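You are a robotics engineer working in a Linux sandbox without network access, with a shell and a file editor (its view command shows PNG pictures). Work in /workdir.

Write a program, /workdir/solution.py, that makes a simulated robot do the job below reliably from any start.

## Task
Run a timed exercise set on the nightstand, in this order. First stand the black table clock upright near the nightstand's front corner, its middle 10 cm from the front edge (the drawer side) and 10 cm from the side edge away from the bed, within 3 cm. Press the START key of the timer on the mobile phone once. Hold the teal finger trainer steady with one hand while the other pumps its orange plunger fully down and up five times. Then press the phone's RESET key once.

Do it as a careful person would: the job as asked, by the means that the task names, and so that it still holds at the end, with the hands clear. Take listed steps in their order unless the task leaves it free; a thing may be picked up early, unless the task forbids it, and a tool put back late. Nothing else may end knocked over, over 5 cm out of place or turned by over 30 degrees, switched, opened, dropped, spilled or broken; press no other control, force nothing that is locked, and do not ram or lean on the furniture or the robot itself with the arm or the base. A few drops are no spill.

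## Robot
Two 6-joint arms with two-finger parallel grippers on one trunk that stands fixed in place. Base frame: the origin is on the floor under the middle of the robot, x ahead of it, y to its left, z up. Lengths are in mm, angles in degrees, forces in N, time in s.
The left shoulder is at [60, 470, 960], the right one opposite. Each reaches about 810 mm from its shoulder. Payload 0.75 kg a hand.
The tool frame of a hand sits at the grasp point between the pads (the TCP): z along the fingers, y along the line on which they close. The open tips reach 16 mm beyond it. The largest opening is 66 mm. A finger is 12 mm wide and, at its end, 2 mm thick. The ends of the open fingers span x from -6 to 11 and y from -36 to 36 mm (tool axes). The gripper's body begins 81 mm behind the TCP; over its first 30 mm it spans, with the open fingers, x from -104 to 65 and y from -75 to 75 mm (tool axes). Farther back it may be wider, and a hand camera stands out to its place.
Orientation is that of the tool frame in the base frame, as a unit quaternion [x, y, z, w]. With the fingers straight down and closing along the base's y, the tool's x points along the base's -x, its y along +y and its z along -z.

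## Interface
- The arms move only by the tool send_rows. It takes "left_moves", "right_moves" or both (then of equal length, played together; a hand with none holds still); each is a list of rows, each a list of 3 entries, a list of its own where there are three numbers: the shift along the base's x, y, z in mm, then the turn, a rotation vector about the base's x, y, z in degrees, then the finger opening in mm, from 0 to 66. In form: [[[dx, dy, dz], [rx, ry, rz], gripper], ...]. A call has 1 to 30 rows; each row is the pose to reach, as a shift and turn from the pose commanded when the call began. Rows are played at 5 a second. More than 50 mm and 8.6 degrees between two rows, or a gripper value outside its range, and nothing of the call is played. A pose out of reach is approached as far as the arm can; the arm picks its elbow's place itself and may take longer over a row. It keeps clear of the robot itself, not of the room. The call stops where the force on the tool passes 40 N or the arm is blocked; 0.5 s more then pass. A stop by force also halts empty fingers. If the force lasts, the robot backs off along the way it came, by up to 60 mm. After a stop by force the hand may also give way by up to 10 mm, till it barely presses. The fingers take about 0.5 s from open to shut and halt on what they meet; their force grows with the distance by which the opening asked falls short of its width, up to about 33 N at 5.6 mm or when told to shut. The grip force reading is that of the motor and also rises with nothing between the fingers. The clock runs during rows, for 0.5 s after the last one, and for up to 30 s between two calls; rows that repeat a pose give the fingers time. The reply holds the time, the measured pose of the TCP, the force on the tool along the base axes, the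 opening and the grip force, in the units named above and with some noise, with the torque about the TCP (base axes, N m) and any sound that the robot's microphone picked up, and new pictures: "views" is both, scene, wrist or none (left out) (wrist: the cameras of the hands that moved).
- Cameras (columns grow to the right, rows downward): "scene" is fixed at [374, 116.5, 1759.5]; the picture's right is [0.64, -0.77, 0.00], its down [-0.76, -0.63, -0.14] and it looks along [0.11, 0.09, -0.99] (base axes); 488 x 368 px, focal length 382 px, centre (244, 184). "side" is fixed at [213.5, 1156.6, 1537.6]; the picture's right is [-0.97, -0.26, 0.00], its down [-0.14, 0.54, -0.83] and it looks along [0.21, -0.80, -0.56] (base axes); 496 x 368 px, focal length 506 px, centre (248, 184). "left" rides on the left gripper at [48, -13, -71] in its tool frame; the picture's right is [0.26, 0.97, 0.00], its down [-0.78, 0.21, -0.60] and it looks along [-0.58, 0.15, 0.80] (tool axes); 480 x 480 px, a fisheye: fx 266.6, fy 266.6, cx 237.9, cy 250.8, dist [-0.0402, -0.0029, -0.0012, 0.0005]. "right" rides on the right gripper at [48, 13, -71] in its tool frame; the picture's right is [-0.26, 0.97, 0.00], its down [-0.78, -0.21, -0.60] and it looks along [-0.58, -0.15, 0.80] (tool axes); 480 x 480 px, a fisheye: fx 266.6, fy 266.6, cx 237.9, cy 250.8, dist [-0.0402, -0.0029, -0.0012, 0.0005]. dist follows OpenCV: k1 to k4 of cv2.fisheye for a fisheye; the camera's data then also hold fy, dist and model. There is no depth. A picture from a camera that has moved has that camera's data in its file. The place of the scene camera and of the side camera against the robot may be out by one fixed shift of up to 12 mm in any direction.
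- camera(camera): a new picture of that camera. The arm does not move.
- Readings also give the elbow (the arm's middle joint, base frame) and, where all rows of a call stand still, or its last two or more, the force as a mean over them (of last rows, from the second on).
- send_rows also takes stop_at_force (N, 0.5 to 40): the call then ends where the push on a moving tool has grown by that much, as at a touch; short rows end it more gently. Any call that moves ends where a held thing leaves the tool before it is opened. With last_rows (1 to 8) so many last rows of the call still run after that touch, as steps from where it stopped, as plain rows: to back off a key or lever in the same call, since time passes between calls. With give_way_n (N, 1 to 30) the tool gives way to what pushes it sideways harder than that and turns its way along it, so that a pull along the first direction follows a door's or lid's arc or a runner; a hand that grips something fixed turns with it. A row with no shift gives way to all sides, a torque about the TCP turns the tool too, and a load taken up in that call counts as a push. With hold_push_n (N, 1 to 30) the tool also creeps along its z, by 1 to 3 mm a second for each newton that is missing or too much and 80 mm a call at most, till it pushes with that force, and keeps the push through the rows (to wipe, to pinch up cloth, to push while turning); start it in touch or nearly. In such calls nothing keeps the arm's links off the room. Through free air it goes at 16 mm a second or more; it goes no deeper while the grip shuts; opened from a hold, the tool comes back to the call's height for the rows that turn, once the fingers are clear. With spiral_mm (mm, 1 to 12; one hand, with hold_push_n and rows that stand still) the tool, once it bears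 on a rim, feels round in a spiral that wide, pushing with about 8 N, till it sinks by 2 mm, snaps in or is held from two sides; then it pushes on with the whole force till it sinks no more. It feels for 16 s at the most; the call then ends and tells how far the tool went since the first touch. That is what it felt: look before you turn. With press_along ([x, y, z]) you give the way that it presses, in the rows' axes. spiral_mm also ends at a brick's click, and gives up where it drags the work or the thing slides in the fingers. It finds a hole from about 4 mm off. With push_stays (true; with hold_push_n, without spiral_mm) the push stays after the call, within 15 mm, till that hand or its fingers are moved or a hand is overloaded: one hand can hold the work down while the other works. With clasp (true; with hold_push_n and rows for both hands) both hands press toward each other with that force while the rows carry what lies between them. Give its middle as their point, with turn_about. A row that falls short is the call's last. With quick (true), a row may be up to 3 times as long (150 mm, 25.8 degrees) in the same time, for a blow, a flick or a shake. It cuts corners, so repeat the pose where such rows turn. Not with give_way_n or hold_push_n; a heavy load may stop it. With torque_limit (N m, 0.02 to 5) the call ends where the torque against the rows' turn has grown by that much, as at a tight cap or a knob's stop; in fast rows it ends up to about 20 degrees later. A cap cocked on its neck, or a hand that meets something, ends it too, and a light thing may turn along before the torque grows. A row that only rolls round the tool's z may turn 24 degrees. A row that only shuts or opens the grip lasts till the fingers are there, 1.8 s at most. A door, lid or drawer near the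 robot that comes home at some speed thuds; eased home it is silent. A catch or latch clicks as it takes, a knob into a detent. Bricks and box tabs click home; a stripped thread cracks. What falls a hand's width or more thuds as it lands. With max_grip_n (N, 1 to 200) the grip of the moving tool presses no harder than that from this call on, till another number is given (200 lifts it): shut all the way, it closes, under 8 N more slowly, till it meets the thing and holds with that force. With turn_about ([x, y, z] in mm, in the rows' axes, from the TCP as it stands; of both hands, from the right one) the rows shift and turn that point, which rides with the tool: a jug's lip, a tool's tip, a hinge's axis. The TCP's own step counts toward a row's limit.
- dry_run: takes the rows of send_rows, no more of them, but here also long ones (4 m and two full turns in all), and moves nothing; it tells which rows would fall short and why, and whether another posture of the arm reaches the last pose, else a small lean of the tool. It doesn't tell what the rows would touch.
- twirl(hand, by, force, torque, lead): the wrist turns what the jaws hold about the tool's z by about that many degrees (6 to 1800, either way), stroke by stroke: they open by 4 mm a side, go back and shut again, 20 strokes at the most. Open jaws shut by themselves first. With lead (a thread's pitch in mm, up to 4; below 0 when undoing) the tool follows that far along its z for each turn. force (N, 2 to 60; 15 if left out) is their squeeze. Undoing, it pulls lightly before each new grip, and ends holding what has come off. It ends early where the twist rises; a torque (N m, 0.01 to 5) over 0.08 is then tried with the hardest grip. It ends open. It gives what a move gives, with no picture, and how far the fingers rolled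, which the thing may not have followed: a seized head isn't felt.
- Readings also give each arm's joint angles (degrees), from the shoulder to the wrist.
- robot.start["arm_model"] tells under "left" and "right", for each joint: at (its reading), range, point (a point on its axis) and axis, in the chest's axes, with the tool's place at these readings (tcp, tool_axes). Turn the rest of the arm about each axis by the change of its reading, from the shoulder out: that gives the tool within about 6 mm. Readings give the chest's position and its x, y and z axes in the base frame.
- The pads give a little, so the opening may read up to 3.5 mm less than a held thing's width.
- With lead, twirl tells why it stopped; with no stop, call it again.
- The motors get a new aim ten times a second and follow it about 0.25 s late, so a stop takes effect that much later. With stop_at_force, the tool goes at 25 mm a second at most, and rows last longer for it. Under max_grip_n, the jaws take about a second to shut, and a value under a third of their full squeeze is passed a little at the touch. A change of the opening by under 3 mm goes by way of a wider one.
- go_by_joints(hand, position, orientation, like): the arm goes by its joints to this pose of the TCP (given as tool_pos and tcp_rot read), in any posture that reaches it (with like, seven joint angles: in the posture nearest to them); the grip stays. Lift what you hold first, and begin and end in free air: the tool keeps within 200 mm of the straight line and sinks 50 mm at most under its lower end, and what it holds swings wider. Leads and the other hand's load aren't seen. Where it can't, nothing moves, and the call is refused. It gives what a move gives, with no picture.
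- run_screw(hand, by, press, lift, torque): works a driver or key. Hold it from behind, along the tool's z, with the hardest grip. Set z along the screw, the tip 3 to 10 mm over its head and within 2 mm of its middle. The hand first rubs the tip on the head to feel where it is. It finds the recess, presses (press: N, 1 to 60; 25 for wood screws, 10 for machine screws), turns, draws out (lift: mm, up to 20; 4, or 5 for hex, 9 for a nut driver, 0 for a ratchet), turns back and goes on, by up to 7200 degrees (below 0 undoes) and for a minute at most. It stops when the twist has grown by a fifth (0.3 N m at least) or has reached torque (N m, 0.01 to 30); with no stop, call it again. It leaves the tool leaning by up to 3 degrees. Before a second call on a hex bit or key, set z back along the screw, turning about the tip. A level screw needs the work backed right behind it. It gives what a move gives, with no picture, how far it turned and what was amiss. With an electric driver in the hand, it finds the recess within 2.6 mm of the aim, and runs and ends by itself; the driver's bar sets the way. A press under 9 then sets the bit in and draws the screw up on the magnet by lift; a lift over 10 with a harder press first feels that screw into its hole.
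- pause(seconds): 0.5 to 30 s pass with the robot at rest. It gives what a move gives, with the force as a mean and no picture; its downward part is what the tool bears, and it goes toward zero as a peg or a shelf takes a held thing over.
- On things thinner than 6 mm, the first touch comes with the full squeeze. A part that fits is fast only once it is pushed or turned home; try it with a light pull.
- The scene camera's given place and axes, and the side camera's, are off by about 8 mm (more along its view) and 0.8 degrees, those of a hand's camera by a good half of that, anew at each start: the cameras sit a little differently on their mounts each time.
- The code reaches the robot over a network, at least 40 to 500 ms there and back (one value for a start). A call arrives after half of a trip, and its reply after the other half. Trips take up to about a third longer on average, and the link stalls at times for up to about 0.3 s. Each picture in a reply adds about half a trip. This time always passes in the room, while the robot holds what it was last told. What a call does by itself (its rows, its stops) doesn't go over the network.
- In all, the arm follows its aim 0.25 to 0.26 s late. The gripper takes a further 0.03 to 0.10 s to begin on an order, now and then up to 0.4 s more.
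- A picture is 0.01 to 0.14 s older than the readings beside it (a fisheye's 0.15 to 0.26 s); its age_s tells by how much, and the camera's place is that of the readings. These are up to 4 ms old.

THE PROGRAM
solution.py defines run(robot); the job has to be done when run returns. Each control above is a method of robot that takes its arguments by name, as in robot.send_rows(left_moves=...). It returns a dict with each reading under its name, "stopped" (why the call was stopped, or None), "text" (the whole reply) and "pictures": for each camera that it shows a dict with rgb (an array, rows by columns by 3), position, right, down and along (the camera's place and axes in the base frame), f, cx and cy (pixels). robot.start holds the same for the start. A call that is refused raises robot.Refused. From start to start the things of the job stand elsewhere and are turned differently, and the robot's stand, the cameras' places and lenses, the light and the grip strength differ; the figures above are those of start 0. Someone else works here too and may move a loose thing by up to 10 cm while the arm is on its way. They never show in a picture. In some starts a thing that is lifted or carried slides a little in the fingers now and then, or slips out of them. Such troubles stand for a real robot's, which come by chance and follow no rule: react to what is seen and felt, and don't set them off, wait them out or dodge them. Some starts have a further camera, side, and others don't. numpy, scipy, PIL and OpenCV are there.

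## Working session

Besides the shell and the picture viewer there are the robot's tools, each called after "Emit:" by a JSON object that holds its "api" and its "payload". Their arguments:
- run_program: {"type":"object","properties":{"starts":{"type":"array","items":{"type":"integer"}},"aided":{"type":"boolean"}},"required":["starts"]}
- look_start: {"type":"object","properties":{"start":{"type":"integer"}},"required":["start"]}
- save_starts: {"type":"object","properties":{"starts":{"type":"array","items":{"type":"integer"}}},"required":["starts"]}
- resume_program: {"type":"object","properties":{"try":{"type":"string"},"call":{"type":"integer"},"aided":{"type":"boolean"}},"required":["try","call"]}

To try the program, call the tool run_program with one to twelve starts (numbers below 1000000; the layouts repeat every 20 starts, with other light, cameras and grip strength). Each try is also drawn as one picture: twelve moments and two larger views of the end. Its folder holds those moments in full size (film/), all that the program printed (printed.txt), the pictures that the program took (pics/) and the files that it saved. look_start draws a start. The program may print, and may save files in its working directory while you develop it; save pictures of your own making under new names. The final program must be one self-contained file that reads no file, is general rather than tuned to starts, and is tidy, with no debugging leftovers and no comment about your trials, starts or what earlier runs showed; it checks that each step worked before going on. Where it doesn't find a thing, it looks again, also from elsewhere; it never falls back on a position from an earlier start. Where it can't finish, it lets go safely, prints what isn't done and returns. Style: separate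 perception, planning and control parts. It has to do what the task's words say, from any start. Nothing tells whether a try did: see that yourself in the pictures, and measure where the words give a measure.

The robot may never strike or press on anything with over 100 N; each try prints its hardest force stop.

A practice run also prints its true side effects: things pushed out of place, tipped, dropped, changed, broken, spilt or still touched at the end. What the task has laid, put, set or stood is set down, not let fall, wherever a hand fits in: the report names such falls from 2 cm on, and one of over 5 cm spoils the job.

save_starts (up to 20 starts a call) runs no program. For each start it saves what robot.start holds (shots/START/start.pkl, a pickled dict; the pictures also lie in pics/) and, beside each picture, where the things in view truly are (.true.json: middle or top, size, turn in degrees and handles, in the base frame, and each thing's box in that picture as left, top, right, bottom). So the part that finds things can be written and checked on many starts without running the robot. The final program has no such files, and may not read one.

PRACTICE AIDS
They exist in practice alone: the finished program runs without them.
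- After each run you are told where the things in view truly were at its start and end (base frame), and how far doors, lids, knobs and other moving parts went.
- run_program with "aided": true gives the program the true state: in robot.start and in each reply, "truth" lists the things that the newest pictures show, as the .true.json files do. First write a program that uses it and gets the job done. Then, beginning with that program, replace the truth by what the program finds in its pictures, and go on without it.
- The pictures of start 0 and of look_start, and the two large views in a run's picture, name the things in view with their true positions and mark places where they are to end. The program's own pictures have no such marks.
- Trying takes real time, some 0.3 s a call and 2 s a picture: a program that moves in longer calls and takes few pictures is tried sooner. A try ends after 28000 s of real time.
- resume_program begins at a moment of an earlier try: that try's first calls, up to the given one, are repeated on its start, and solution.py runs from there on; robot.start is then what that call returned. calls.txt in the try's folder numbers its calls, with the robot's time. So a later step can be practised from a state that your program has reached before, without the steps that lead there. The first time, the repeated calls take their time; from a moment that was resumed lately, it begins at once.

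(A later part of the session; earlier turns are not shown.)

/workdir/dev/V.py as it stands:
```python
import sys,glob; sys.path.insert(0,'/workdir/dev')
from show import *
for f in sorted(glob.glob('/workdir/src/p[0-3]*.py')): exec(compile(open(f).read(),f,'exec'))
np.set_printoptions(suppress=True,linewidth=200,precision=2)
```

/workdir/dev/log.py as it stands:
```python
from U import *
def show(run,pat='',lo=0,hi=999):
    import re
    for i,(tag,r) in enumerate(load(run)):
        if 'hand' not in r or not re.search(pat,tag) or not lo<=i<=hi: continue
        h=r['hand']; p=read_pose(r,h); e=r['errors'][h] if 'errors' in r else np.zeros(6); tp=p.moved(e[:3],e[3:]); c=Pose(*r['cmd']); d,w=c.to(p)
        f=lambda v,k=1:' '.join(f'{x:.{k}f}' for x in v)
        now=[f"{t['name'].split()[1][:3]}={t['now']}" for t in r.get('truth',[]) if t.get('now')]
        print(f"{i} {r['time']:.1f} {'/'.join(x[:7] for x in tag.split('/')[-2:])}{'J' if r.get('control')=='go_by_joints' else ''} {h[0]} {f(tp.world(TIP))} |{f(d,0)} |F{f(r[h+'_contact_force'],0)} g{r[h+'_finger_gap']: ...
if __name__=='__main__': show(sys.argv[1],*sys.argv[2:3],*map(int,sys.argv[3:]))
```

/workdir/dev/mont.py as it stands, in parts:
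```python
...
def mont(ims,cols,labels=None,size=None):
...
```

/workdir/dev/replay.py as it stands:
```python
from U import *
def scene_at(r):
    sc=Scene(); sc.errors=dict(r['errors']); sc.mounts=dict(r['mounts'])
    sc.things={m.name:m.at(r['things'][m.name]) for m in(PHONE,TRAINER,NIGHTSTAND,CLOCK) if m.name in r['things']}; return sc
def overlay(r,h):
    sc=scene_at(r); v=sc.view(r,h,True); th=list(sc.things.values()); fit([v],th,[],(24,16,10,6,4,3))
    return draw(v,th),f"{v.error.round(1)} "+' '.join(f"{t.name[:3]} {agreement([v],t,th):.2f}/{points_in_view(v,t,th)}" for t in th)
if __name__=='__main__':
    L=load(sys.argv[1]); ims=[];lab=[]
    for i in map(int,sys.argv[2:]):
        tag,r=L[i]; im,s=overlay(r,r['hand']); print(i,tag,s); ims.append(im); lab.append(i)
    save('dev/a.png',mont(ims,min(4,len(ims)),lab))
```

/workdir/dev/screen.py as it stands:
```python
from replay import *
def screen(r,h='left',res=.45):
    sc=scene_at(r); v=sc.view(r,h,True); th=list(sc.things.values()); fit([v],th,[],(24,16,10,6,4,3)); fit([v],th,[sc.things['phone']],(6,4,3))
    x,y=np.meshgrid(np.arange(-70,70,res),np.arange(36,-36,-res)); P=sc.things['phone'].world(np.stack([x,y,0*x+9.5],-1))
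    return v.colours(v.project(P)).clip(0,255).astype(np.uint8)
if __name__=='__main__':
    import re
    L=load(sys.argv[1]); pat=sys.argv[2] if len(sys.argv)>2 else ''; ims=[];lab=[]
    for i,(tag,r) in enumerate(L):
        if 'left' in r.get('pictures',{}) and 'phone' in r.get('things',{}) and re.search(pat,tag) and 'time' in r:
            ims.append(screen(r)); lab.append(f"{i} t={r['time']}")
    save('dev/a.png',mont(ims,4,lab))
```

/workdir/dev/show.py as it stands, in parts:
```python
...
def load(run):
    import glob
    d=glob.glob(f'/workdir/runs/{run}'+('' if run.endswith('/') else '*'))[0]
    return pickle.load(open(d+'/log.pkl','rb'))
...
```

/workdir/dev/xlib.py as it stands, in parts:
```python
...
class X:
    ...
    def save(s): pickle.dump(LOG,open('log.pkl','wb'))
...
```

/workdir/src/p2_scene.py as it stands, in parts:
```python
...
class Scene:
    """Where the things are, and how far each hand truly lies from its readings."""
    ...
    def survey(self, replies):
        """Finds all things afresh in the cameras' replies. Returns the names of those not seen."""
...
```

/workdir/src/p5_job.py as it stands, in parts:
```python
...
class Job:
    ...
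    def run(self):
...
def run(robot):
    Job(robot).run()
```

Emit:
{"api": "run_program", "payload": {"starts": [4,6,7,8,9,10,11,12,13,14], "aided": true}}

```text
start 4: the program ran to its end; ended at 255 s after 123 calls; force stops 0; side effects: none; picture: runs/027_start4/film.png
truly, at the start (base frame, mm): table clock middle [521.0, -42.0, 802.0], turned -149.0 degrees; nightstand top top [523.0, 297.0, 735.0], turned -135.0 degrees; phone start key middle [565.0, 137.0, 745.0], slid to -0.0 (shut 0.0, open 1.0); finger press trainer middle [452.0, 47.0, 752.0], turned 119.0 degrees; trainer plunger middle [452.0, 47.0, 788.0], slid to -0.0 (shut 0.0, open 15.0); phone reset key middle [584.0, 157.0, 745.0], slid to -0.0 (shut 0.0, open 1.0); mobile phone middle [537.0, 184.0, 740.0], turned -45.0 degrees
truly, at the end (base frame, mm): table clock middle [375.0, 168.0, 802.0], turned -136.0 degrees; nightstand top top [523.0, 297.0, 735.0], turned -135.0 degrees; phone start key middle [565.0, 137.0, 745.0], slid to -0.0 (shut 0.0, open 1.0); finger press trainer middle [452.0, 48.0, 752.0], turned 118.0 degrees; trainer plunger middle [452.0, 48.0, 788.0], slid to -0.0 (shut 0.0, open 15.0); phone reset key middle [584.0, 157.0, 745.0], slid to -0.0 (shut 0.0, open 1.0); mobile phone middle [537.0, 184.0, 740.0], turned -45.0 degrees
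truly, parts that move: phone start key slides from 0 (shut) to 1 (open) mm: -0 at the start, -0 to 0.8 on the way, -0 at the end; trainer plunger slides from 0 (shut) to 15 (open) mm: -0 at the start, -0 to 15 on the way, -0 at the end; phone reset key slides from 0 (shut) to 1 (open) mm: -0 at the start, -0 to 1 on the way, -0 at the end; bedside lamp switch slides from 0 (shut) to 4 (open) mm: -0 at the start, -0 to -0 on the way, -0 at the end; top nightstand drawer slides from 0 (shut) to 330 (open) mm: 0 at the start, 0 to 0 on the way, 0 at the end

start 6: the program ran to its end; ended at 254 s after 99 calls; force stops 0; side effects: none; picture: runs/027_start6/film.png
truly, at the start (base frame, mm): table clock middle [464.0, -13.0, 802.0], turned -149.0 degrees; nightstand top top [488.0, 332.0, 735.0], turned -135.0 degrees; phone start key middle [529.0, 172.0, 745.0], slid to -0.0 (shut 0.0, open 1.0); finger press trainer middle [404.0, 93.0, 752.0], turned 148.0 degrees; trainer plunger middle [404.0, 93.0, 788.0], slid to -0.0 (shut 0.0, open 15.0); phone reset key middle [549.0, 192.0, 745.0], slid to -0.0 (shut 0.0, open 1.0); mobile phone middle [502.0, 219.0, 740.0], turned -45.0 degrees; bedside lamp switch middle [638.0, 267.0, 782.0], slid to -0.0 (shut 0.0, open 4.0); bedside lamp middle [728.0, 247.0, 1132.0], turned -135.0 degrees; top nightstand drawer middle [551.0, 288.0, 600.0], slid to 0.0 (shut 0.0, open 330.0)
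truly, at the end (base frame, mm): table clock middle [339.0, 206.0, 802.0], turned -132.0 degrees; nightstand top top [488.0, 332.0, 735.0], turned -135.0 degrees; phone start key middle [529.0, 172.0, 745.0], slid to -0.0 (shut 0.0, open 1.0); finger press trainer middle [404.0, 94.0, 752.0], turned 148.0 degrees; trainer plunger middle [404.0, 94.0, 788.0], slid to -0.0 (shut 0.0, open 15.0); phone reset key middle [549.0, 192.0, 745.0], slid to -0.0 (shut 0.0, open 1.0); mobile phone middle [502.0, 219.0, 740.0], turned -45.0 degrees
truly, parts that move: phone start key slides from 0 (shut) to 1 (open) mm: -0 at the start, -0 to 1 on the way, -0 at the end; trainer plunger slides from 0 (shut) to 15 (open) mm: -0 at the start, -0 to 15 on the way, -0 at the end; phone reset key slides from 0 (shut) to 1 (open) mm: -0 at the start, -0 to 1 on the way, -0 at the end; bedside lamp switch slides from 0 (shut) to 4 (open) mm: -0 at the start, -0 to -0 on the way, -0 at the end; top nightstand drawer slides from 0 (shut) to 330 (open) mm: 0 at the start, 0 to 0 on the way, 0 at the end

start 7: the program ran to its end; ended at 221 s after 115 calls; force stops 0; side effects: none; picture: runs/027_start7/film.png
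truly, at the start (base frame, mm): table clock middle [560.0, -1.0, 802.0], turned -149.0 degrees; nightstand top top [523.0, 297.0, 735.0], turned -135.0 degrees; phone start key middle [565.0, 137.0, 745.0], slid to -0.0 (shut 0.0, open 1.0); finger press trainer middle [456.0, 56.0, 752.0], turned -103.0 degrees; trainer plunger middle [456.0, 56.0, 788.0], slid to -0.0 (shut 0.0, open 15.0); phone reset key middle [584.0, 157.0, 745.0], slid to -0.0 (shut 0.0, open 1.0); mobile phone middle [537.0, 184.0, 740.0], turned -45.0 degrees; bedside lamp switch middle [673.0, 232.0, 782.0], slid to -0.0 (shut 0.0, open 4.0); bedside lamp middle [764.0, 212.0, 1132.0], turned -135.0 degrees
truly, at the end (base frame, mm): table clock middle [375.0, 168.0, 802.0], turned -137.0 degrees; nightstand top top [523.0, 297.0, 735.0], turned -135.0 degrees; phone start key middle [565.0, 137.0, 745.0], slid to -0.0 (shut 0.0, open 1.0); finger press trainer middle [456.0, 56.0, 752.0], turned -103.0 degrees; trainer plunger middle [456.0, 56.0, 788.0], slid to -0.0 (shut 0.0, open 15.0); phone reset key middle [584.0, 157.0, 745.0], slid to -0.0 (shut 0.0, open 1.0); mobile phone middle [537.0, 184.0, 740.0], turned -45.0 degrees
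truly, parts that move: phone start key slides from 0 (shut) to 1 (open) mm: -0 at the start, -0 to 1 on the way, -0 at the end; trainer plunger slides from 0 (shut) to 15 (open) mm: -0 at the start, -0 to 15 on the way, -0 at the end; phone reset key slides from 0 (shut) to 1 (open) mm: -0 at the start, -0 to 1 on the way, -0 at the end; bedside lamp switch slides from 0 (shut) to 4 (open) mm: -0 at the start, -0 to -0 on the way, -0 at the end; top nightstand drawer slides from 0 (shut) to 330 (open) mm: 0 at the start, 0 to 0 on the way, 0 at the end

start 8: the program ran to its end; ended at 240 s after 114 calls; force stops 0; side effects: none; picture: runs/027_start8/film.png
truly, at the start (base frame, mm): table clock middle [537.0, -34.0, 802.0], turned -149.0 degrees; nightstand top top [523.0, 297.0, 735.0], turned -135.0 degrees; phone start key middle [565.0, 137.0, 745.0], slid to -0.0 (shut 0.0, open 1.0); finger press trainer middle [460.0, 62.0, 752.0], turned -75.0 degrees; trainer plunger middle [460.0, 62.0, 788.0], slid to -0.0 (shut 0.0, open 15.0); phone reset key middle [584.0, 157.0, 745.0], slid to -0.0 (shut 0.0, open 1.0); mobile phone middle [537.0, 184.0, 740.0], turned -45.0 degrees; bedside lamp switch middle [673.0, 232.0, 782.0], slid to -0.0 (shut 0.0, open 4.0); bedside lamp middle [764.0, 212.0, 1132.0], turned -135.0 degrees
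truly, at the end (base frame, mm): table clock middle [374.0, 168.0, 802.0], turned -137.0 degrees; nightstand top top [523.0, 297.0, 735.0], turned -135.0 degrees; phone start key middle [565.0, 137.0, 745.0], slid to -0.0 (shut 0.0, open 1.0); finger press trainer middle [459.0, 62.0, 752.0], turned -76.0 degrees; trainer plunger middle [459.0, 62.0, 788.0], slid to -0.0 (shut 0.0, open 15.0); phone reset key middle [585.0, 157.0, 745.0], slid to -0.0 (shut 0.0, open 1.0); mobile phone middle [538.0, 184.0, 740.0], turned -45.0 degrees
truly, parts that move: phone start key slides from 0 (shut) to 1 (open) mm: -0 at the start, -0 to 1 on the way, -0 at the end; trainer plunger slides from 0 (shut) to 15 (open) mm: -0 at the start, -0 to 15 on the way, -0 at the end; phone reset key slides from 0 (shut) to 1 (open) mm: -0 at the start, -0 to 0.8 on the way, -0 at the end; bedside lamp switch slides from 0 (shut) to 4 (open) mm: -0 at the start, -0 to -0 on the way, -0 at the end; top nightstand drawer slides from 0 (shut) to 330 (open) mm: 0 at the start, 0 to 0 on the way, 0 at the end

start 9: the program ran to its end; ended at 202 s after 105 calls; force stops 0; side effects: none; picture: runs/027_start9/film.png
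truly, at the start (base frame, mm): table clock middle [543.0, -61.0, 802.0], turned -149.0 degrees; nightstand top top [559.0, 262.0, 735.0], turned -135.0 degrees; phone start key middle [600.0, 101.0, 745.0], slid to -0.0 (shut 0.0, open 1.0); finger press trainer middle [473.0, 15.0, 752.0], turned 152.0 degrees; trainer plunger middle [473.0, 15.0, 788.0], slid to -0.0 (shut 0.0, open 15.0); phone reset key middle [620.0, 121.0, 745.0], slid to -0.0 (shut 0.0, open 1.0); mobile phone middle [573.0, 148.0, 740.0], turned -45.0 degrees
truly, at the end (base frame, mm): table clock middle [410.0, 134.0, 802.0], turned -141.0 degrees; nightstand top top [559.0, 262.0, 735.0], turned -135.0 degrees; phone start key middle [600.0, 101.0, 745.0], slid to -0.0 (shut 0.0, open 1.0); finger press trainer middle [473.0, 15.0, 752.0], turned 152.0 degrees; trainer plunger middle [473.0, 15.0, 788.0], slid to -0.0 (shut 0.0, open 15.0); phone reset key middle [620.0, 121.0, 745.0], slid to -0.0 (shut 0.0, open 1.0)
truly, parts that move: phone start key slides from 0 (shut) to 1 (open) mm: -0 at the start, -0 to 1 on the way, -0 at the end; trainer plunger slides from 0 (shut) to 15 (open) mm: -0 at the start, -0 to 15 on the way, -0 at the end; phone reset key slides from 0 (shut) to 1 (open) mm: -0 at the start, -0 to 1 on the way, -0 at the end; bedside lamp switch slides from 0 (shut) to 4 (open) mm: -0 at the start, -0 to -0 on the way, -0 at the end; top nightstand drawer slides from 0 (shut) to 330 (open) mm: 0 at the start, 0 to 0 on the way, 0 at the end

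start 10: the program ran to its end; ended at 219 s after 114 calls; force stops 0; side effects: none; picture: runs/027_start10/film.png
truly, at the start (base frame, mm): table clock middle [556.0, -21.0, 802.0], turned -149.0 degrees; nightstand top top [523.0, 297.0, 735.0], turned -135.0 degrees; phone start key middle [565.0, 137.0, 745.0], slid to -0.0 (shut 0.0, open 1.0); finger press trainer middle [428.0, 62.0, 752.0], turned -42.0 degrees; trainer plunger middle [428.0, 62.0, 788.0], slid to -0.0 (shut 0.0, open 15.0); phone reset key middle [584.0, 157.0, 745.0], slid to -0.0 (shut 0.0, open 1.0); mobile phone middle [537.0, 184.0, 740.0], turned -45.0 degrees; bedside lamp switch middle [673.0, 232.0, 782.0], slid to -0.0 (shut 0.0, open 4.0); bedside lamp middle [764.0, 212.0, 1132.0], turned -135.0 degrees; top nightstand drawer middle [586.0, 253.0, 600.0], slid to 0.0 (shut 0.0, open 330.0)
truly, at the end (base frame, mm): table clock middle [376.0, 169.0, 802.0], turned -136.0 degrees; nightstand top top [523.0, 297.0, 735.0], turned -135.0 degrees; phone start key middle [564.0, 137.0, 745.0], slid to -0.0 (shut 0.0, open 1.0); finger press trainer middle [428.0, 62.0, 752.0], turned -42.0 degrees; trainer plunger middle [428.0, 62.0, 788.0], slid to -0.0 (shut 0.0, open 15.0); phone reset key middle [584.0, 157.0, 745.0], slid to -0.0 (shut 0.0, open 1.0)
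truly, parts that move: phone start key slides from 0 (shut) to 1 (open) mm: -0 at the start, -0 to 0.9 on the way, -0 at the end; trainer plunger slides from 0 (shut) to 15 (open) mm: -0 at the start, -0 to 15 on the way, -0 at the end; phone reset key slides from 0 (shut) to 1 (open) mm: -0 at the start, -0 to 1 on the way, -0 at the end; bedside lamp switch slides from 0 (shut) to 4 (open) mm: -0 at the start, -0 to -0 on the way, -0 at the end; top nightstand drawer slides from 0 (shut) to 330 (open) mm: 0 at the start, 0 to 0 on the way, 0 at the end

start 11: the program ran to its end; ended at 228 s after 110 calls; force stops 0; side effects: none; picture: runs/027_start11/film.png
truly, at the start (base frame, mm): table clock middle [513.0, 23.0, 802.0], turned -149.0 degrees; nightstand top top [488.0, 332.0, 735.0], turned -135.0 degrees; phone start key middle [529.0, 172.0, 745.0], slid to -0.0 (shut 0.0, open 1.0); finger press trainer middle [409.0, 82.0, 752.0], turned 132.0 degrees; trainer plunger middle [409.0, 82.0, 788.0], slid to -0.0 (shut 0.0, open 15.0); phone reset key middle [549.0, 192.0, 745.0], slid to -0.0 (shut 0.0, open 1.0); mobile phone middle [502.0, 219.0, 740.0], turned -45.0 degrees; bedside lamp switch middle [638.0, 267.0, 782.0], slid to -0.0 (shut 0.0, open 4.0); bedside lamp middle [728.0, 247.0, 1132.0], turned -135.0 degrees; top nightstand drawer middle [551.0, 288.0, 600.0], slid to 0.0 (shut 0.0, open 330.0)
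truly, at the end (base frame, mm): table clock middle [342.0, 205.0, 802.0], turned -132.0 degrees; nightstand top top [488.0, 332.0, 735.0], turned -135.0 degrees; phone start key middle [529.0, 172.0, 745.0], slid to -0.0 (shut 0.0, open 1.0); finger press trainer middle [409.0, 83.0, 752.0], turned 132.0 degrees; trainer plunger middle [409.0, 83.0, 788.0], slid to -0.0 (shut 0.0, open 15.0); phone reset key middle [549.0, 192.0, 745.0], slid to -0.0 (shut 0.0, open 1.0); mobile phone middle [502.0, 219.0, 740.0], turned -45.0 degrees
truly, parts that move: phone start key slides from 0 (shut) to 1 (open) mm: -0 at the start, -0 to 0.9 on the way, -0 at the end; trainer plunger slides from 0 (shut) to 15 (open) mm: -0 at the start, -0 to 15 on the way, -0 at the end; phone reset key slides from 0 (shut) to 1 (open) mm: -0 at the start, -0 to 1 on the way, -0 at the end; bedside lamp switch slides from 0 (shut) to 4 (open) mm: -0 at the start, -0 to -0 on the way, -0 at the end; top nightstand drawer slides from 0 (shut) to 330 (open) mm: 0 at the start, 0 to 0 on the way, 0 at the end

start 12: the program did not end by itself; ended at 26 s after 14 calls; force stops 0; side effects: none; picture: runs/027_start12/film.png
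truly, at the start (base frame, mm): table clock middle [511.0, -18.0, 802.0], turned -149.0 degrees; nightstand top top [523.0, 297.0, 735.0], turned -135.0 degrees; phone start key middle [565.0, 137.0, 745.0], slid to -0.0 (shut 0.0, open 1.0); finger press trainer middle [460.0, 78.0, 752.0], turned -135.0 degrees; trainer plunger middle [460.0, 78.0, 788.0], slid to -0.0 (shut 0.0, open 15.0); phone reset key middle [584.0, 157.0, 745.0], slid to -0.0 (shut 0.0, open 1.0); mobile phone middle [537.0, 184.0, 740.0], turned -45.0 degrees; bedside lamp switch middle [673.0, 232.0, 782.0], slid to -0.0 (shut 0.0, open 4.0); bedside lamp middle [764.0, 212.0, 1132.0], turned -135.0 degrees
truly, at the end (base frame, mm): table clock middle [511.0, -18.0, 802.0], turned -149.0 degrees; nightstand top top [523.0, 297.0, 735.0], turned -135.0 degrees; phone start key middle [565.0, 137.0, 745.0], slid to -0.0 (shut 0.0, open 1.0); finger press trainer middle [460.0, 78.0, 752.0], turned -135.0 degrees; trainer plunger middle [460.0, 78.0, 788.0], slid to -0.0 (shut 0.0, open 15.0); phone reset key middle [584.0, 157.0, 745.0], slid to -0.0 (shut 0.0, open 1.0); mobile phone middle [537.0, 184.0, 740.0], turned -45.0 degrees
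truly, parts that move: phone start key slides from 0 (shut) to 1 (open) mm: -0 at the start, -0 to -0 on the way, -0 at the end; trainer plunger slides from 0 (shut) to 15 (open) mm: -0 at the start, -0 to -0 on the way, -0 at the end; phone reset key slides from 0 (shut) to 1 (open) mm: -0 at the start, -0 to -0 on the way, -0 at the end; bedside lamp switch slides from 0 (shut) to 4 (open) mm: -0 at the start, -0 to -0 on the way, -0 at the end

start 13: the program ran to its end; ended at 254 s after 119 calls; force stops 0; side effects: none; picture: runs/027_start13/film.png
truly, at the start (base frame, mm): table clock middle [518.0, 22.0, 802.0], turned -149.0 degrees; nightstand top top [488.0, 332.0, 735.0], turned -135.0 degrees; phone start key middle [529.0, 172.0, 745.0], slid to -0.0 (shut 0.0, open 1.0); finger press trainer middle [450.0, 115.0, 752.0], turned 49.0 degrees; trainer plunger middle [450.0, 115.0, 788.0], slid to -0.0 (shut 0.0, open 15.0); phone reset key middle [549.0, 192.0, 745.0], slid to -0.0 (shut 0.0, open 1.0); mobile phone middle [502.0, 219.0, 740.0], turned -45.0 degrees; bedside lamp switch middle [638.0, 267.0, 782.0], slid to -0.0 (shut 0.0, open 4.0); bedside lamp middle [728.0, 248.0, 1132.0], turned -135.0 degrees; top nightstand drawer middle [551.0, 288.0, 600.0], slid to 0.0 (shut 0.0, open 330.0)
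truly, at the end (base frame, mm): table clock middle [339.0, 201.0, 802.0], turned -133.0 degrees; nightstand top top [488.0, 332.0, 735.0], turned -135.0 degrees; phone start key middle [529.0, 172.0, 745.0], slid to -0.0 (shut 0.0, open 1.0); finger press trainer middle [450.0, 115.0, 752.0], turned 49.0 degrees; trainer plunger middle [450.0, 115.0, 788.0], slid to -0.0 (shut 0.0, open 15.0); phone reset key middle [549.0, 192.0, 745.0], slid to -0.0 (shut 0.0, open 1.0); mobile phone middle [502.0, 219.0, 740.0], turned -45.0 degrees
truly, parts that move: phone start key slides from 0 (shut) to 1 (open) mm: -0 at the start, -0 to 0.8 on the way, -0 at the end; trainer plunger slides from 0 (shut) to 15 (open) mm: -0 at the start, -0 to 15 on the way, -0 at the end; phone reset key slides from 0 (shut) to 1 (open) mm: -0 at the start, -0 to 1 on the way, -0 at the end; bedside lamp switch slides from 0 (shut) to 4 (open) mm: -0 at the start, -0 to -0 on the way, -0 at the end; top nightstand drawer slides from 0 (shut) to 330 (open) mm: 0 at the start, 0 to 0 on the way, 0 at the end

start 14: the program ran to its end; ended at 383 s after 174 calls; force stops 0; side effects: none; picture: runs/027_start14/film.png
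truly, at the start (base frame, mm): table clock middle [515.0, -60.0, 802.0], turned -149.0 degrees; nightstand top top [523.0, 297.0, 735.0], turned -135.0 degrees; phone start key middle [565.0, 137.0, 745.0], slid to -0.0 (shut 0.0, open 1.0); finger press trainer middle [478.0, 85.0, 752.0], turned -92.0 degrees; trainer plunger middle [478.0, 85.0, 788.0], slid to -0.0 (shut 0.0, open 15.0); phone reset key middle [584.0, 157.0, 745.0], slid to -0.0 (shut 0.0, open 1.0); mobile phone middle [537.0, 184.0, 740.0], turned -45.0 degrees; bedside lamp switch middle [673.0, 232.0, 782.0], slid to -0.0 (shut 0.0, open 4.0); bedside lamp middle [764.0, 212.0, 1132.0], turned -135.0 degrees
truly, at the end (base frame, mm): table clock middle [373.0, 172.0, 802.0], turned -135.0 degrees; nightstand top top [523.0, 297.0, 735.0], turned -135.0 degrees; phone start key middle [565.0, 136.0, 745.0], slid to -0.0 (shut 0.0, open 1.0); finger press trainer middle [478.0, 85.0, 752.0], turned -92.0 degrees; trainer plunger middle [478.0, 85.0, 788.0], slid to -0.0 (shut 0.0, open 15.0); phone reset key middle [585.0, 156.0, 745.0], slid to -0.0 (shut 0.0, open 1.0); mobile phone middle [538.0, 183.0, 740.0], turned -45.0 degrees
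truly, parts that move: phone start key slides from 0 (shut) to 1 (open) mm: -0 at the start, -0 to 1 on the way, -0 at the end; trainer plunger slides from 0 (shut) to 15 (open) mm: -0 at the start, -0 to 15 on the way, -0 at the end; phone reset key slides from 0 (shut) to 1 (open) mm: -0 at the start, -0 to 1 on the way, -0 at the end; bedside lamp switch slides from 0 (shut) to 4 (open) mm: -0 at the start, -0 to -0 on the way, -0 at the end; top nightstand drawer slides from 0 (shut) to 330 (open) mm: 0 at the start, 0 to 0 on the way, 0 at the end
```

```bash
cd /workdir; python dev/rep.py 027_start4 027_start[6-9] 027_start1[0134] 2>&1 | cut -c1-150; ls -la runs/027_start12; cat runs/027_start12/printed.txt; tail -3 runs/027_start12/calls.txt; free -m
```

```text
027_start4/ maxF 27@exerc 
  START clicks 1+1 park 2.9 at[ 1.1  0.1 -0.4] 37s nudges 0 sunk 0.2 key 0.6->0.8 bar False 
  RESET clicks 1+0 park 1.1 at[ 1.6  0.9 -0.3] 31s nudges 1 sunk 0.5 key 0.7->1.0 bar True 
  pump 10.7 15 15 -0 14 15 15 -0 15 -0 15 -0 15 -0 bottom 784.0 holdFz 15..18 z 769 done 48s
027_start6/ maxF 26@bear 
  START clicks 1+0 park 1.9 at[-3.1 -0.5 -0.3] 10s nudges 0 sunk 0.5 key 0.6->1.0 bar False 
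  RESET clicks 1+0 park 1.7 at[-2.1 -0.2 -0.2] 10s nudges 0 sunk 0.5 key 0.6->1.0 bar True 
  pump 12.4 15 15 -0 15 -0 15 -0 15 -0 15 -0 bottom 784.0 holdFz 15..17 z 769 done 57s
027_start7/ maxF 29@exerc 
  START clicks 1+0 park 2.0 at[-2.8  0.6 -0.2] 17s nudges 0 sunk 0.3 key 0.7->1.0 bar False 
  RESET clicks 1+0 park 2.8 at[ 0.7  0.9 -0.2] 32s nudges 1 sunk 0.3 key 0.7->1.0 bar True 
  pump 9.7 13.6 15 15 -0 15 -0 15 -0 15 -0 15 -0 bottom 784.0 holdFz 12..14 z 769 done 51s
027_start8/ maxF 26@exerc 
  START clicks 1+0 park -0.5 at[-1.1  0.5 -0.8] 5s nudges 0 sunk 0.3 key 0.6->1.0 bar False 
  RESET clicks 1+0 park 3.2 at[ 1.6 -0.1 -0.8] 45s nudges 0 sunk 0.1 key 0.6->0.8 bar True 
  pump 9.7 12.6 14.3 15 15 -0 15 -0 15 -0 15 -0 15 -0 bottom 783.5 holdFz 12..14 z 768 done 60s
027_start9/ maxF 29@sink 
  START clicks 1+0 park 0.8 at[-2.2 -1.2 -1. ] 8s nudges 0 sunk 0.4 key 0.8->1.0 bar False 
  RESET clicks 1+0 park 0.3 at[-1.5 -0.5 -0.7] 12s nudges 0 sunk 0.3 key 0.7->1.0 bar True 
  pump 9.5 11.6 13.9 15 15 -0 15 -0 15 -0 15 -0 15 -0 bottom 784.3 holdFz 14..15 z 769 done 56s
027_start10/ maxF 29@sink 
  START clicks 1+0 park 3.0 at[-0.6 -0.1 -0.6] 29s nudges 0 sunk 0.3 key 0.7->0.9 bar False 
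  RESET clicks 1+0 park 3.0 at[-4.   1.  -0.1] 16s nudges 0 sunk 0.4 key 0.7->1.0 bar True 
  pump 12.7 15 15 -0 15 -0 14.3 15 -0 15 -0 15 -0 bottom 784.9 holdFz 12..13 z 769 done 50s
027_start11/ maxF 28@bear 
  START clicks 1+1 park 2.6 at[ 1.9 -0.3 -0.1] 30s nudges 1 sunk 0.3 key 0.6->0.9 bar False 
  RESET clicks 1+0 park 0.5 at[-3.5  1.9  0. ] 6s nudges 0 sunk 0.5 key 0.7->1.0 bar True 
  pump 11.4 14.7 15 -0 15 -0 15 -0 15 -0 14.6 15 -0 bottom 783.8 holdFz 16..18 z 769 done 48s
027_start13/ maxF 24@lift 
  START clicks 1+0 park 3.2 at[ 0.9 -0.6 -0.5] 43s nudges 0 sunk 0.2 key 0.6->0.8 bar None 
  RESET clicks 1+0 park 2.2 at[-2.4 -1.  -0.1] 12s nudges 0 sunk 0.4 key 0.6->1.0 bar True 
  pump 12.6 15 15 -0 15 -0 15 -0 15 -0 15 -0 bottom 785.1 holdFz 11..12 z 768 done 50s
027_start14/ maxF 27@exerc 
  START clicks 1+0 park 2.9 at[-0.7  1.7 -0.3] 57s nudges 9 sunk 1.1 key 0.6->1.0 bar False 
  RESET clicks 1+1 park 1.2 at[-2.4  1.7 -0.7] 25s nudges 0 sunk 0.2 key 0.7->1.0 bar True 
  pump 11.1 14 15 15 -0 15 -0 15 -0 15 -0 15 -0 bottom 783.5 holdFz 10..13 z 769 done 146s
total 1048
drwxr-xr-x  4 agent agent   4096 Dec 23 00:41 .
drwxr-xr-x 55 agent agent   4096 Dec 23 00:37 ..
-rw-r--r--  1 agent agent    267 Jan  1  1970 calls.txt
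drwxr-xr-x  2 agent agent   4096 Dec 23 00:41 film
-rw-r--r--  1 agent agent 989814 Jan  1  1970 film.png
drwxr-xr-x  2 agent agent   4096 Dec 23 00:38 pics
-rw-r--r--  1 agent agent      0 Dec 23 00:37 printed.txt
-rw-r--r--  1 agent agent  57651 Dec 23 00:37 solution.py
12 23.7 s camera
13 24.5 s camera
14 25.3 s camera
               total        used        free      shared  buff/cache   available
Mem:            3987         431        3162          13         619        3555
Swap:              0           0           0
```

```bash
cd /workdir && (dmesg 2>/dev/null | tail -3; cat /sys/fs/cgroup/memory.events 2>/dev/null; cat /sys/fs/cgroup/memory.max /sys/fs/cgroup/memory.peak 2>/dev/null); ls runs/027_start12/pics | tail -10; cat > dev/t.py <<'E'
from U import *
import resource,time
L=load('027_start4/')
sc=Scene(); sc.mounts=L[11][1]['mounts']
reps={r['kw']['camera']:r for t,r in L[11:15] if r.get('control')=='camera'}
print(list(reps), resource.getrusage(0).ru_maxrss/1e3)
t0=time.process_time(); print(sc.survey(reps), time.process_time()-t0, resource.getrusage(0).ru_maxrss/1e3)
E
python dev/t.py; python dev/log.py 027_start14/ 'creep|lift' 40 125 | awk '{print $1,$2,$3,$7,$10,$11,$12,$13,$15,$16}' | sed 's/creep.//' | paste -sd';' | cut -c1-3800
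```

```text
007_right.json
007_right.png
014_scene.json
014_scene.png
015_right.json
015_right.png
016_left.json
016_left.png
017_side.json
017_side.png
['scene', 'right', 'left', 'side'] 112.544
[] 6.053491696999999 719.016
45 102.4 swing 756.0 -10 |F-18 13 4  ;46 103.9 swing 749.4 -10 |F-15 12 4  ;47 106.2 wait 749.5 -10 |F-12 9 5  ;48 108.6 wait 749.4 -10 |F-10 8 4  ;49 110.9 wait 749.4 -10 |F-8 7 4  ;50 113.2 wait 749.2 -10 |F-7 6 3  ;51 115.5 wait 749.1 -10 |F-7 4 3  ;52 118.0 wait 748.8 -10 |F-5 5 3  ;53 120.3 wait 748.6 -10 |F-6 4 3  ;54 122.6 wait 748.4 -11 |F-4 4 2  ;55 124.9 wait 747.9 -11 |F-4 2 3  ;56 127.3 wait 747.7 -11 |F-4 2 3  ;57 129.6 wait 747.5 -12 |F-3 3 3  ;58 131.9 wait 747.3 -12 |F-3 2 2  ;59 134.2 wait 747.1 -12 |F-2 2 2  ;60 136.6 wait 746.9 -12 |F-2 1 2  ;61 138.8 wait 746.8 -12 |F-2 2 3  ;62 141.2 wait 746.7 -12 |F-2 2 2  ;63 143.4 wait 746.6 -12 |F-1 1 2 sta=0.1 ;64 145.8 wait 746.5 -13 |F-2 0 2 sta=0.2 ;65 148.1 wait 746.4 -13 |F-2 2 2 sta=0.3 ;66 150.5 wait 746.4 -13 |F-1 1 2 sta=0.3 ;67 152.8 wait 746.3 -13 |F-1 1 3 sta=0.4 ;68 155.1 wait 746.3 -13 |F-2 1 2 sta=0.4 ;69 157.4 wait 746.3 -13 |F-1 -0 3 sta=0.5 ;70 159.7 wait 746.2 -13 |F-1 1 2 sta=0.6 ;71 161.2 swing 746.2 -11 |F2 -1 2 click sta=0.6;72 163.6 wait 746.0 -12 |F2 -1 2 sta=0.8 ;73 166.0 wait 745.9 -12 |F1 -0 3 sta=0.9 ;74 168.3 wait 745.8 -12 |F1 -0 2 sta=1.0 ;75 170.6 wait 745.4 -12 |F1 0 3 sta=1.0 ;76 172.9 wait 745.4 -12 |F-1 -0 2 sta=1.0 ;77 175.2 wait 745.4 -12 |F-2 -0 3 sta=1.0 ;78 177.5 wait 745.4 -12 |F-0 -0 3 sta=1.0 ;79 179.7 wait 745.4 -12 |F0 1 2 sta=1.0 ;80 181.3 swing 745.4 -11 |F8 -6 2 sta=1.0 ;81 183.6 wait 745.3 -11 |F5 -5 3 sta=1.0 ;82 185.9 wait 745.3 -11 |F6 -3 2 sta=1.0 ;83 188.2 wait 745.4 -11 |F5 -3 3 sta=1.0 ;84 190.5 wait 745.4 -11 |F5 -3 2 sta=1.0 ;85 192.0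 swing 745.3 -9 |F-5 4 2 sta=1.0 ;86 194.3 wait 745.4 -9 |F-5 2 2 sta=1.0 ;87 196.6 wait 745.4 -9 |F-4 2 3 sta=1.0 ;88 198.8 wait 745.3 -9 |F-3 2 2 sta=1.0 ;89 201.1 wait 745.3 -9 |F-2 2 2 sta=1.0 ;90 202.7 swing 745.3 -8 |F2 -1 4 sta=1.0 ;91 204.9 wait 745.3 -8 |F1 -0 4 sta=1.0 ;92 207.2 wait 745.3 -8 |F1 -0 4 sta=1.0 ;93 209.5 wait 745.3 -8 |F1 -0 3 sta=1.0 ;94 211.8 wait 745.3 -8 |F1 -1 3 sta=1.0 ;95 213.3 swing 745.2 -6 |F0 0 6 sta=1.0 ;96 215.6 wait 745.2 -6 |F-1 1 6 sta=1.0 ;97 217.9 wait 745.2 -6 |F-1 0 6 sta=1.0 ;98 220.2 wait 745.2 -6 |F-0 1 6 sta=1.0 ;99 222.5 wait 745.2 -6 |F-1 1 5 sta=1.0 ;100 224.0 swing 745.2 -5 |F-1 2 7 sta=1.0 ;101 226.2 wait 745.2 -5 |F-1 2 7 sta=1.0 ;102 228.5 wait 745.2 -5 |F-1 1 7 sta=1.0 ;103 230.8 wait 745.2 -5 |F-1 2 6 sta=1.0 ;104 233.2 wait 745.2 -5 |F-1 1 7 sta=1.0 ;105 234.6 swing 745.1 -3 |F4 -3 6 sta=1.0 ;106 237.0 wait 745.1 -3 |F4 -3 8 sta=1.0 ;107 239.3 wait 745.1 -3 |F2 -2 7 sta=1.0 ;108 241.6 wait 745.2 -3 |F-7 6 6 sta=1.0 ;109 243.9 wait 745.2 -3 |F-6 6 6 sta=1.0 ;110 245.3 swing 745.2 -2 |F-5 5 7 sta=1.0 ;111 247.7 wait 745.2 -2 |F-5 4 7 sta=1.0 ;112 250.0 wait 745.1 -2 |F-5 2 6 sta=1.0 ;113 252.2 wait 745.1 -2 |F5 -4 7 sta=1.0 ;114 254.6 wait 745.1 -2 |F4 -2 7 sta=1.0 ;115 256.1 swing 745.1 -0 |F2 -0 10 sta=1.0 ;116 258.0 lift/swing 784.3 -30 |F15 -9 -8 P 
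```

```bash
cd /workdir && cat > dev/t.py <<'E'
from screen import *
ims=[];lab=[]
for run in('027_start4/','027_start11/','027_start14/','027_start13/'):
    L=load(run); idx=[i for i,(t,r) in enumerate(L) if 'left' in r.get('pictures',{}) and 'press_key' in t]
    lifts=[i for i in idx if 'lift' in L[i][0]]; hov=[i for i in idx if i>lifts[0] and 'hover' in L[i][0]]
    for i in (lifts[0],hov[1],hov[-1],lifts[-1]):
        ims.append(screen(L[i][1])); lab.append(f"{run[9:]} {i} t={L[i][1]['time']}")
save('dev/a.png',mont(ims,4,lab))
E
python dev/t.py
```

```text
(no output)
```

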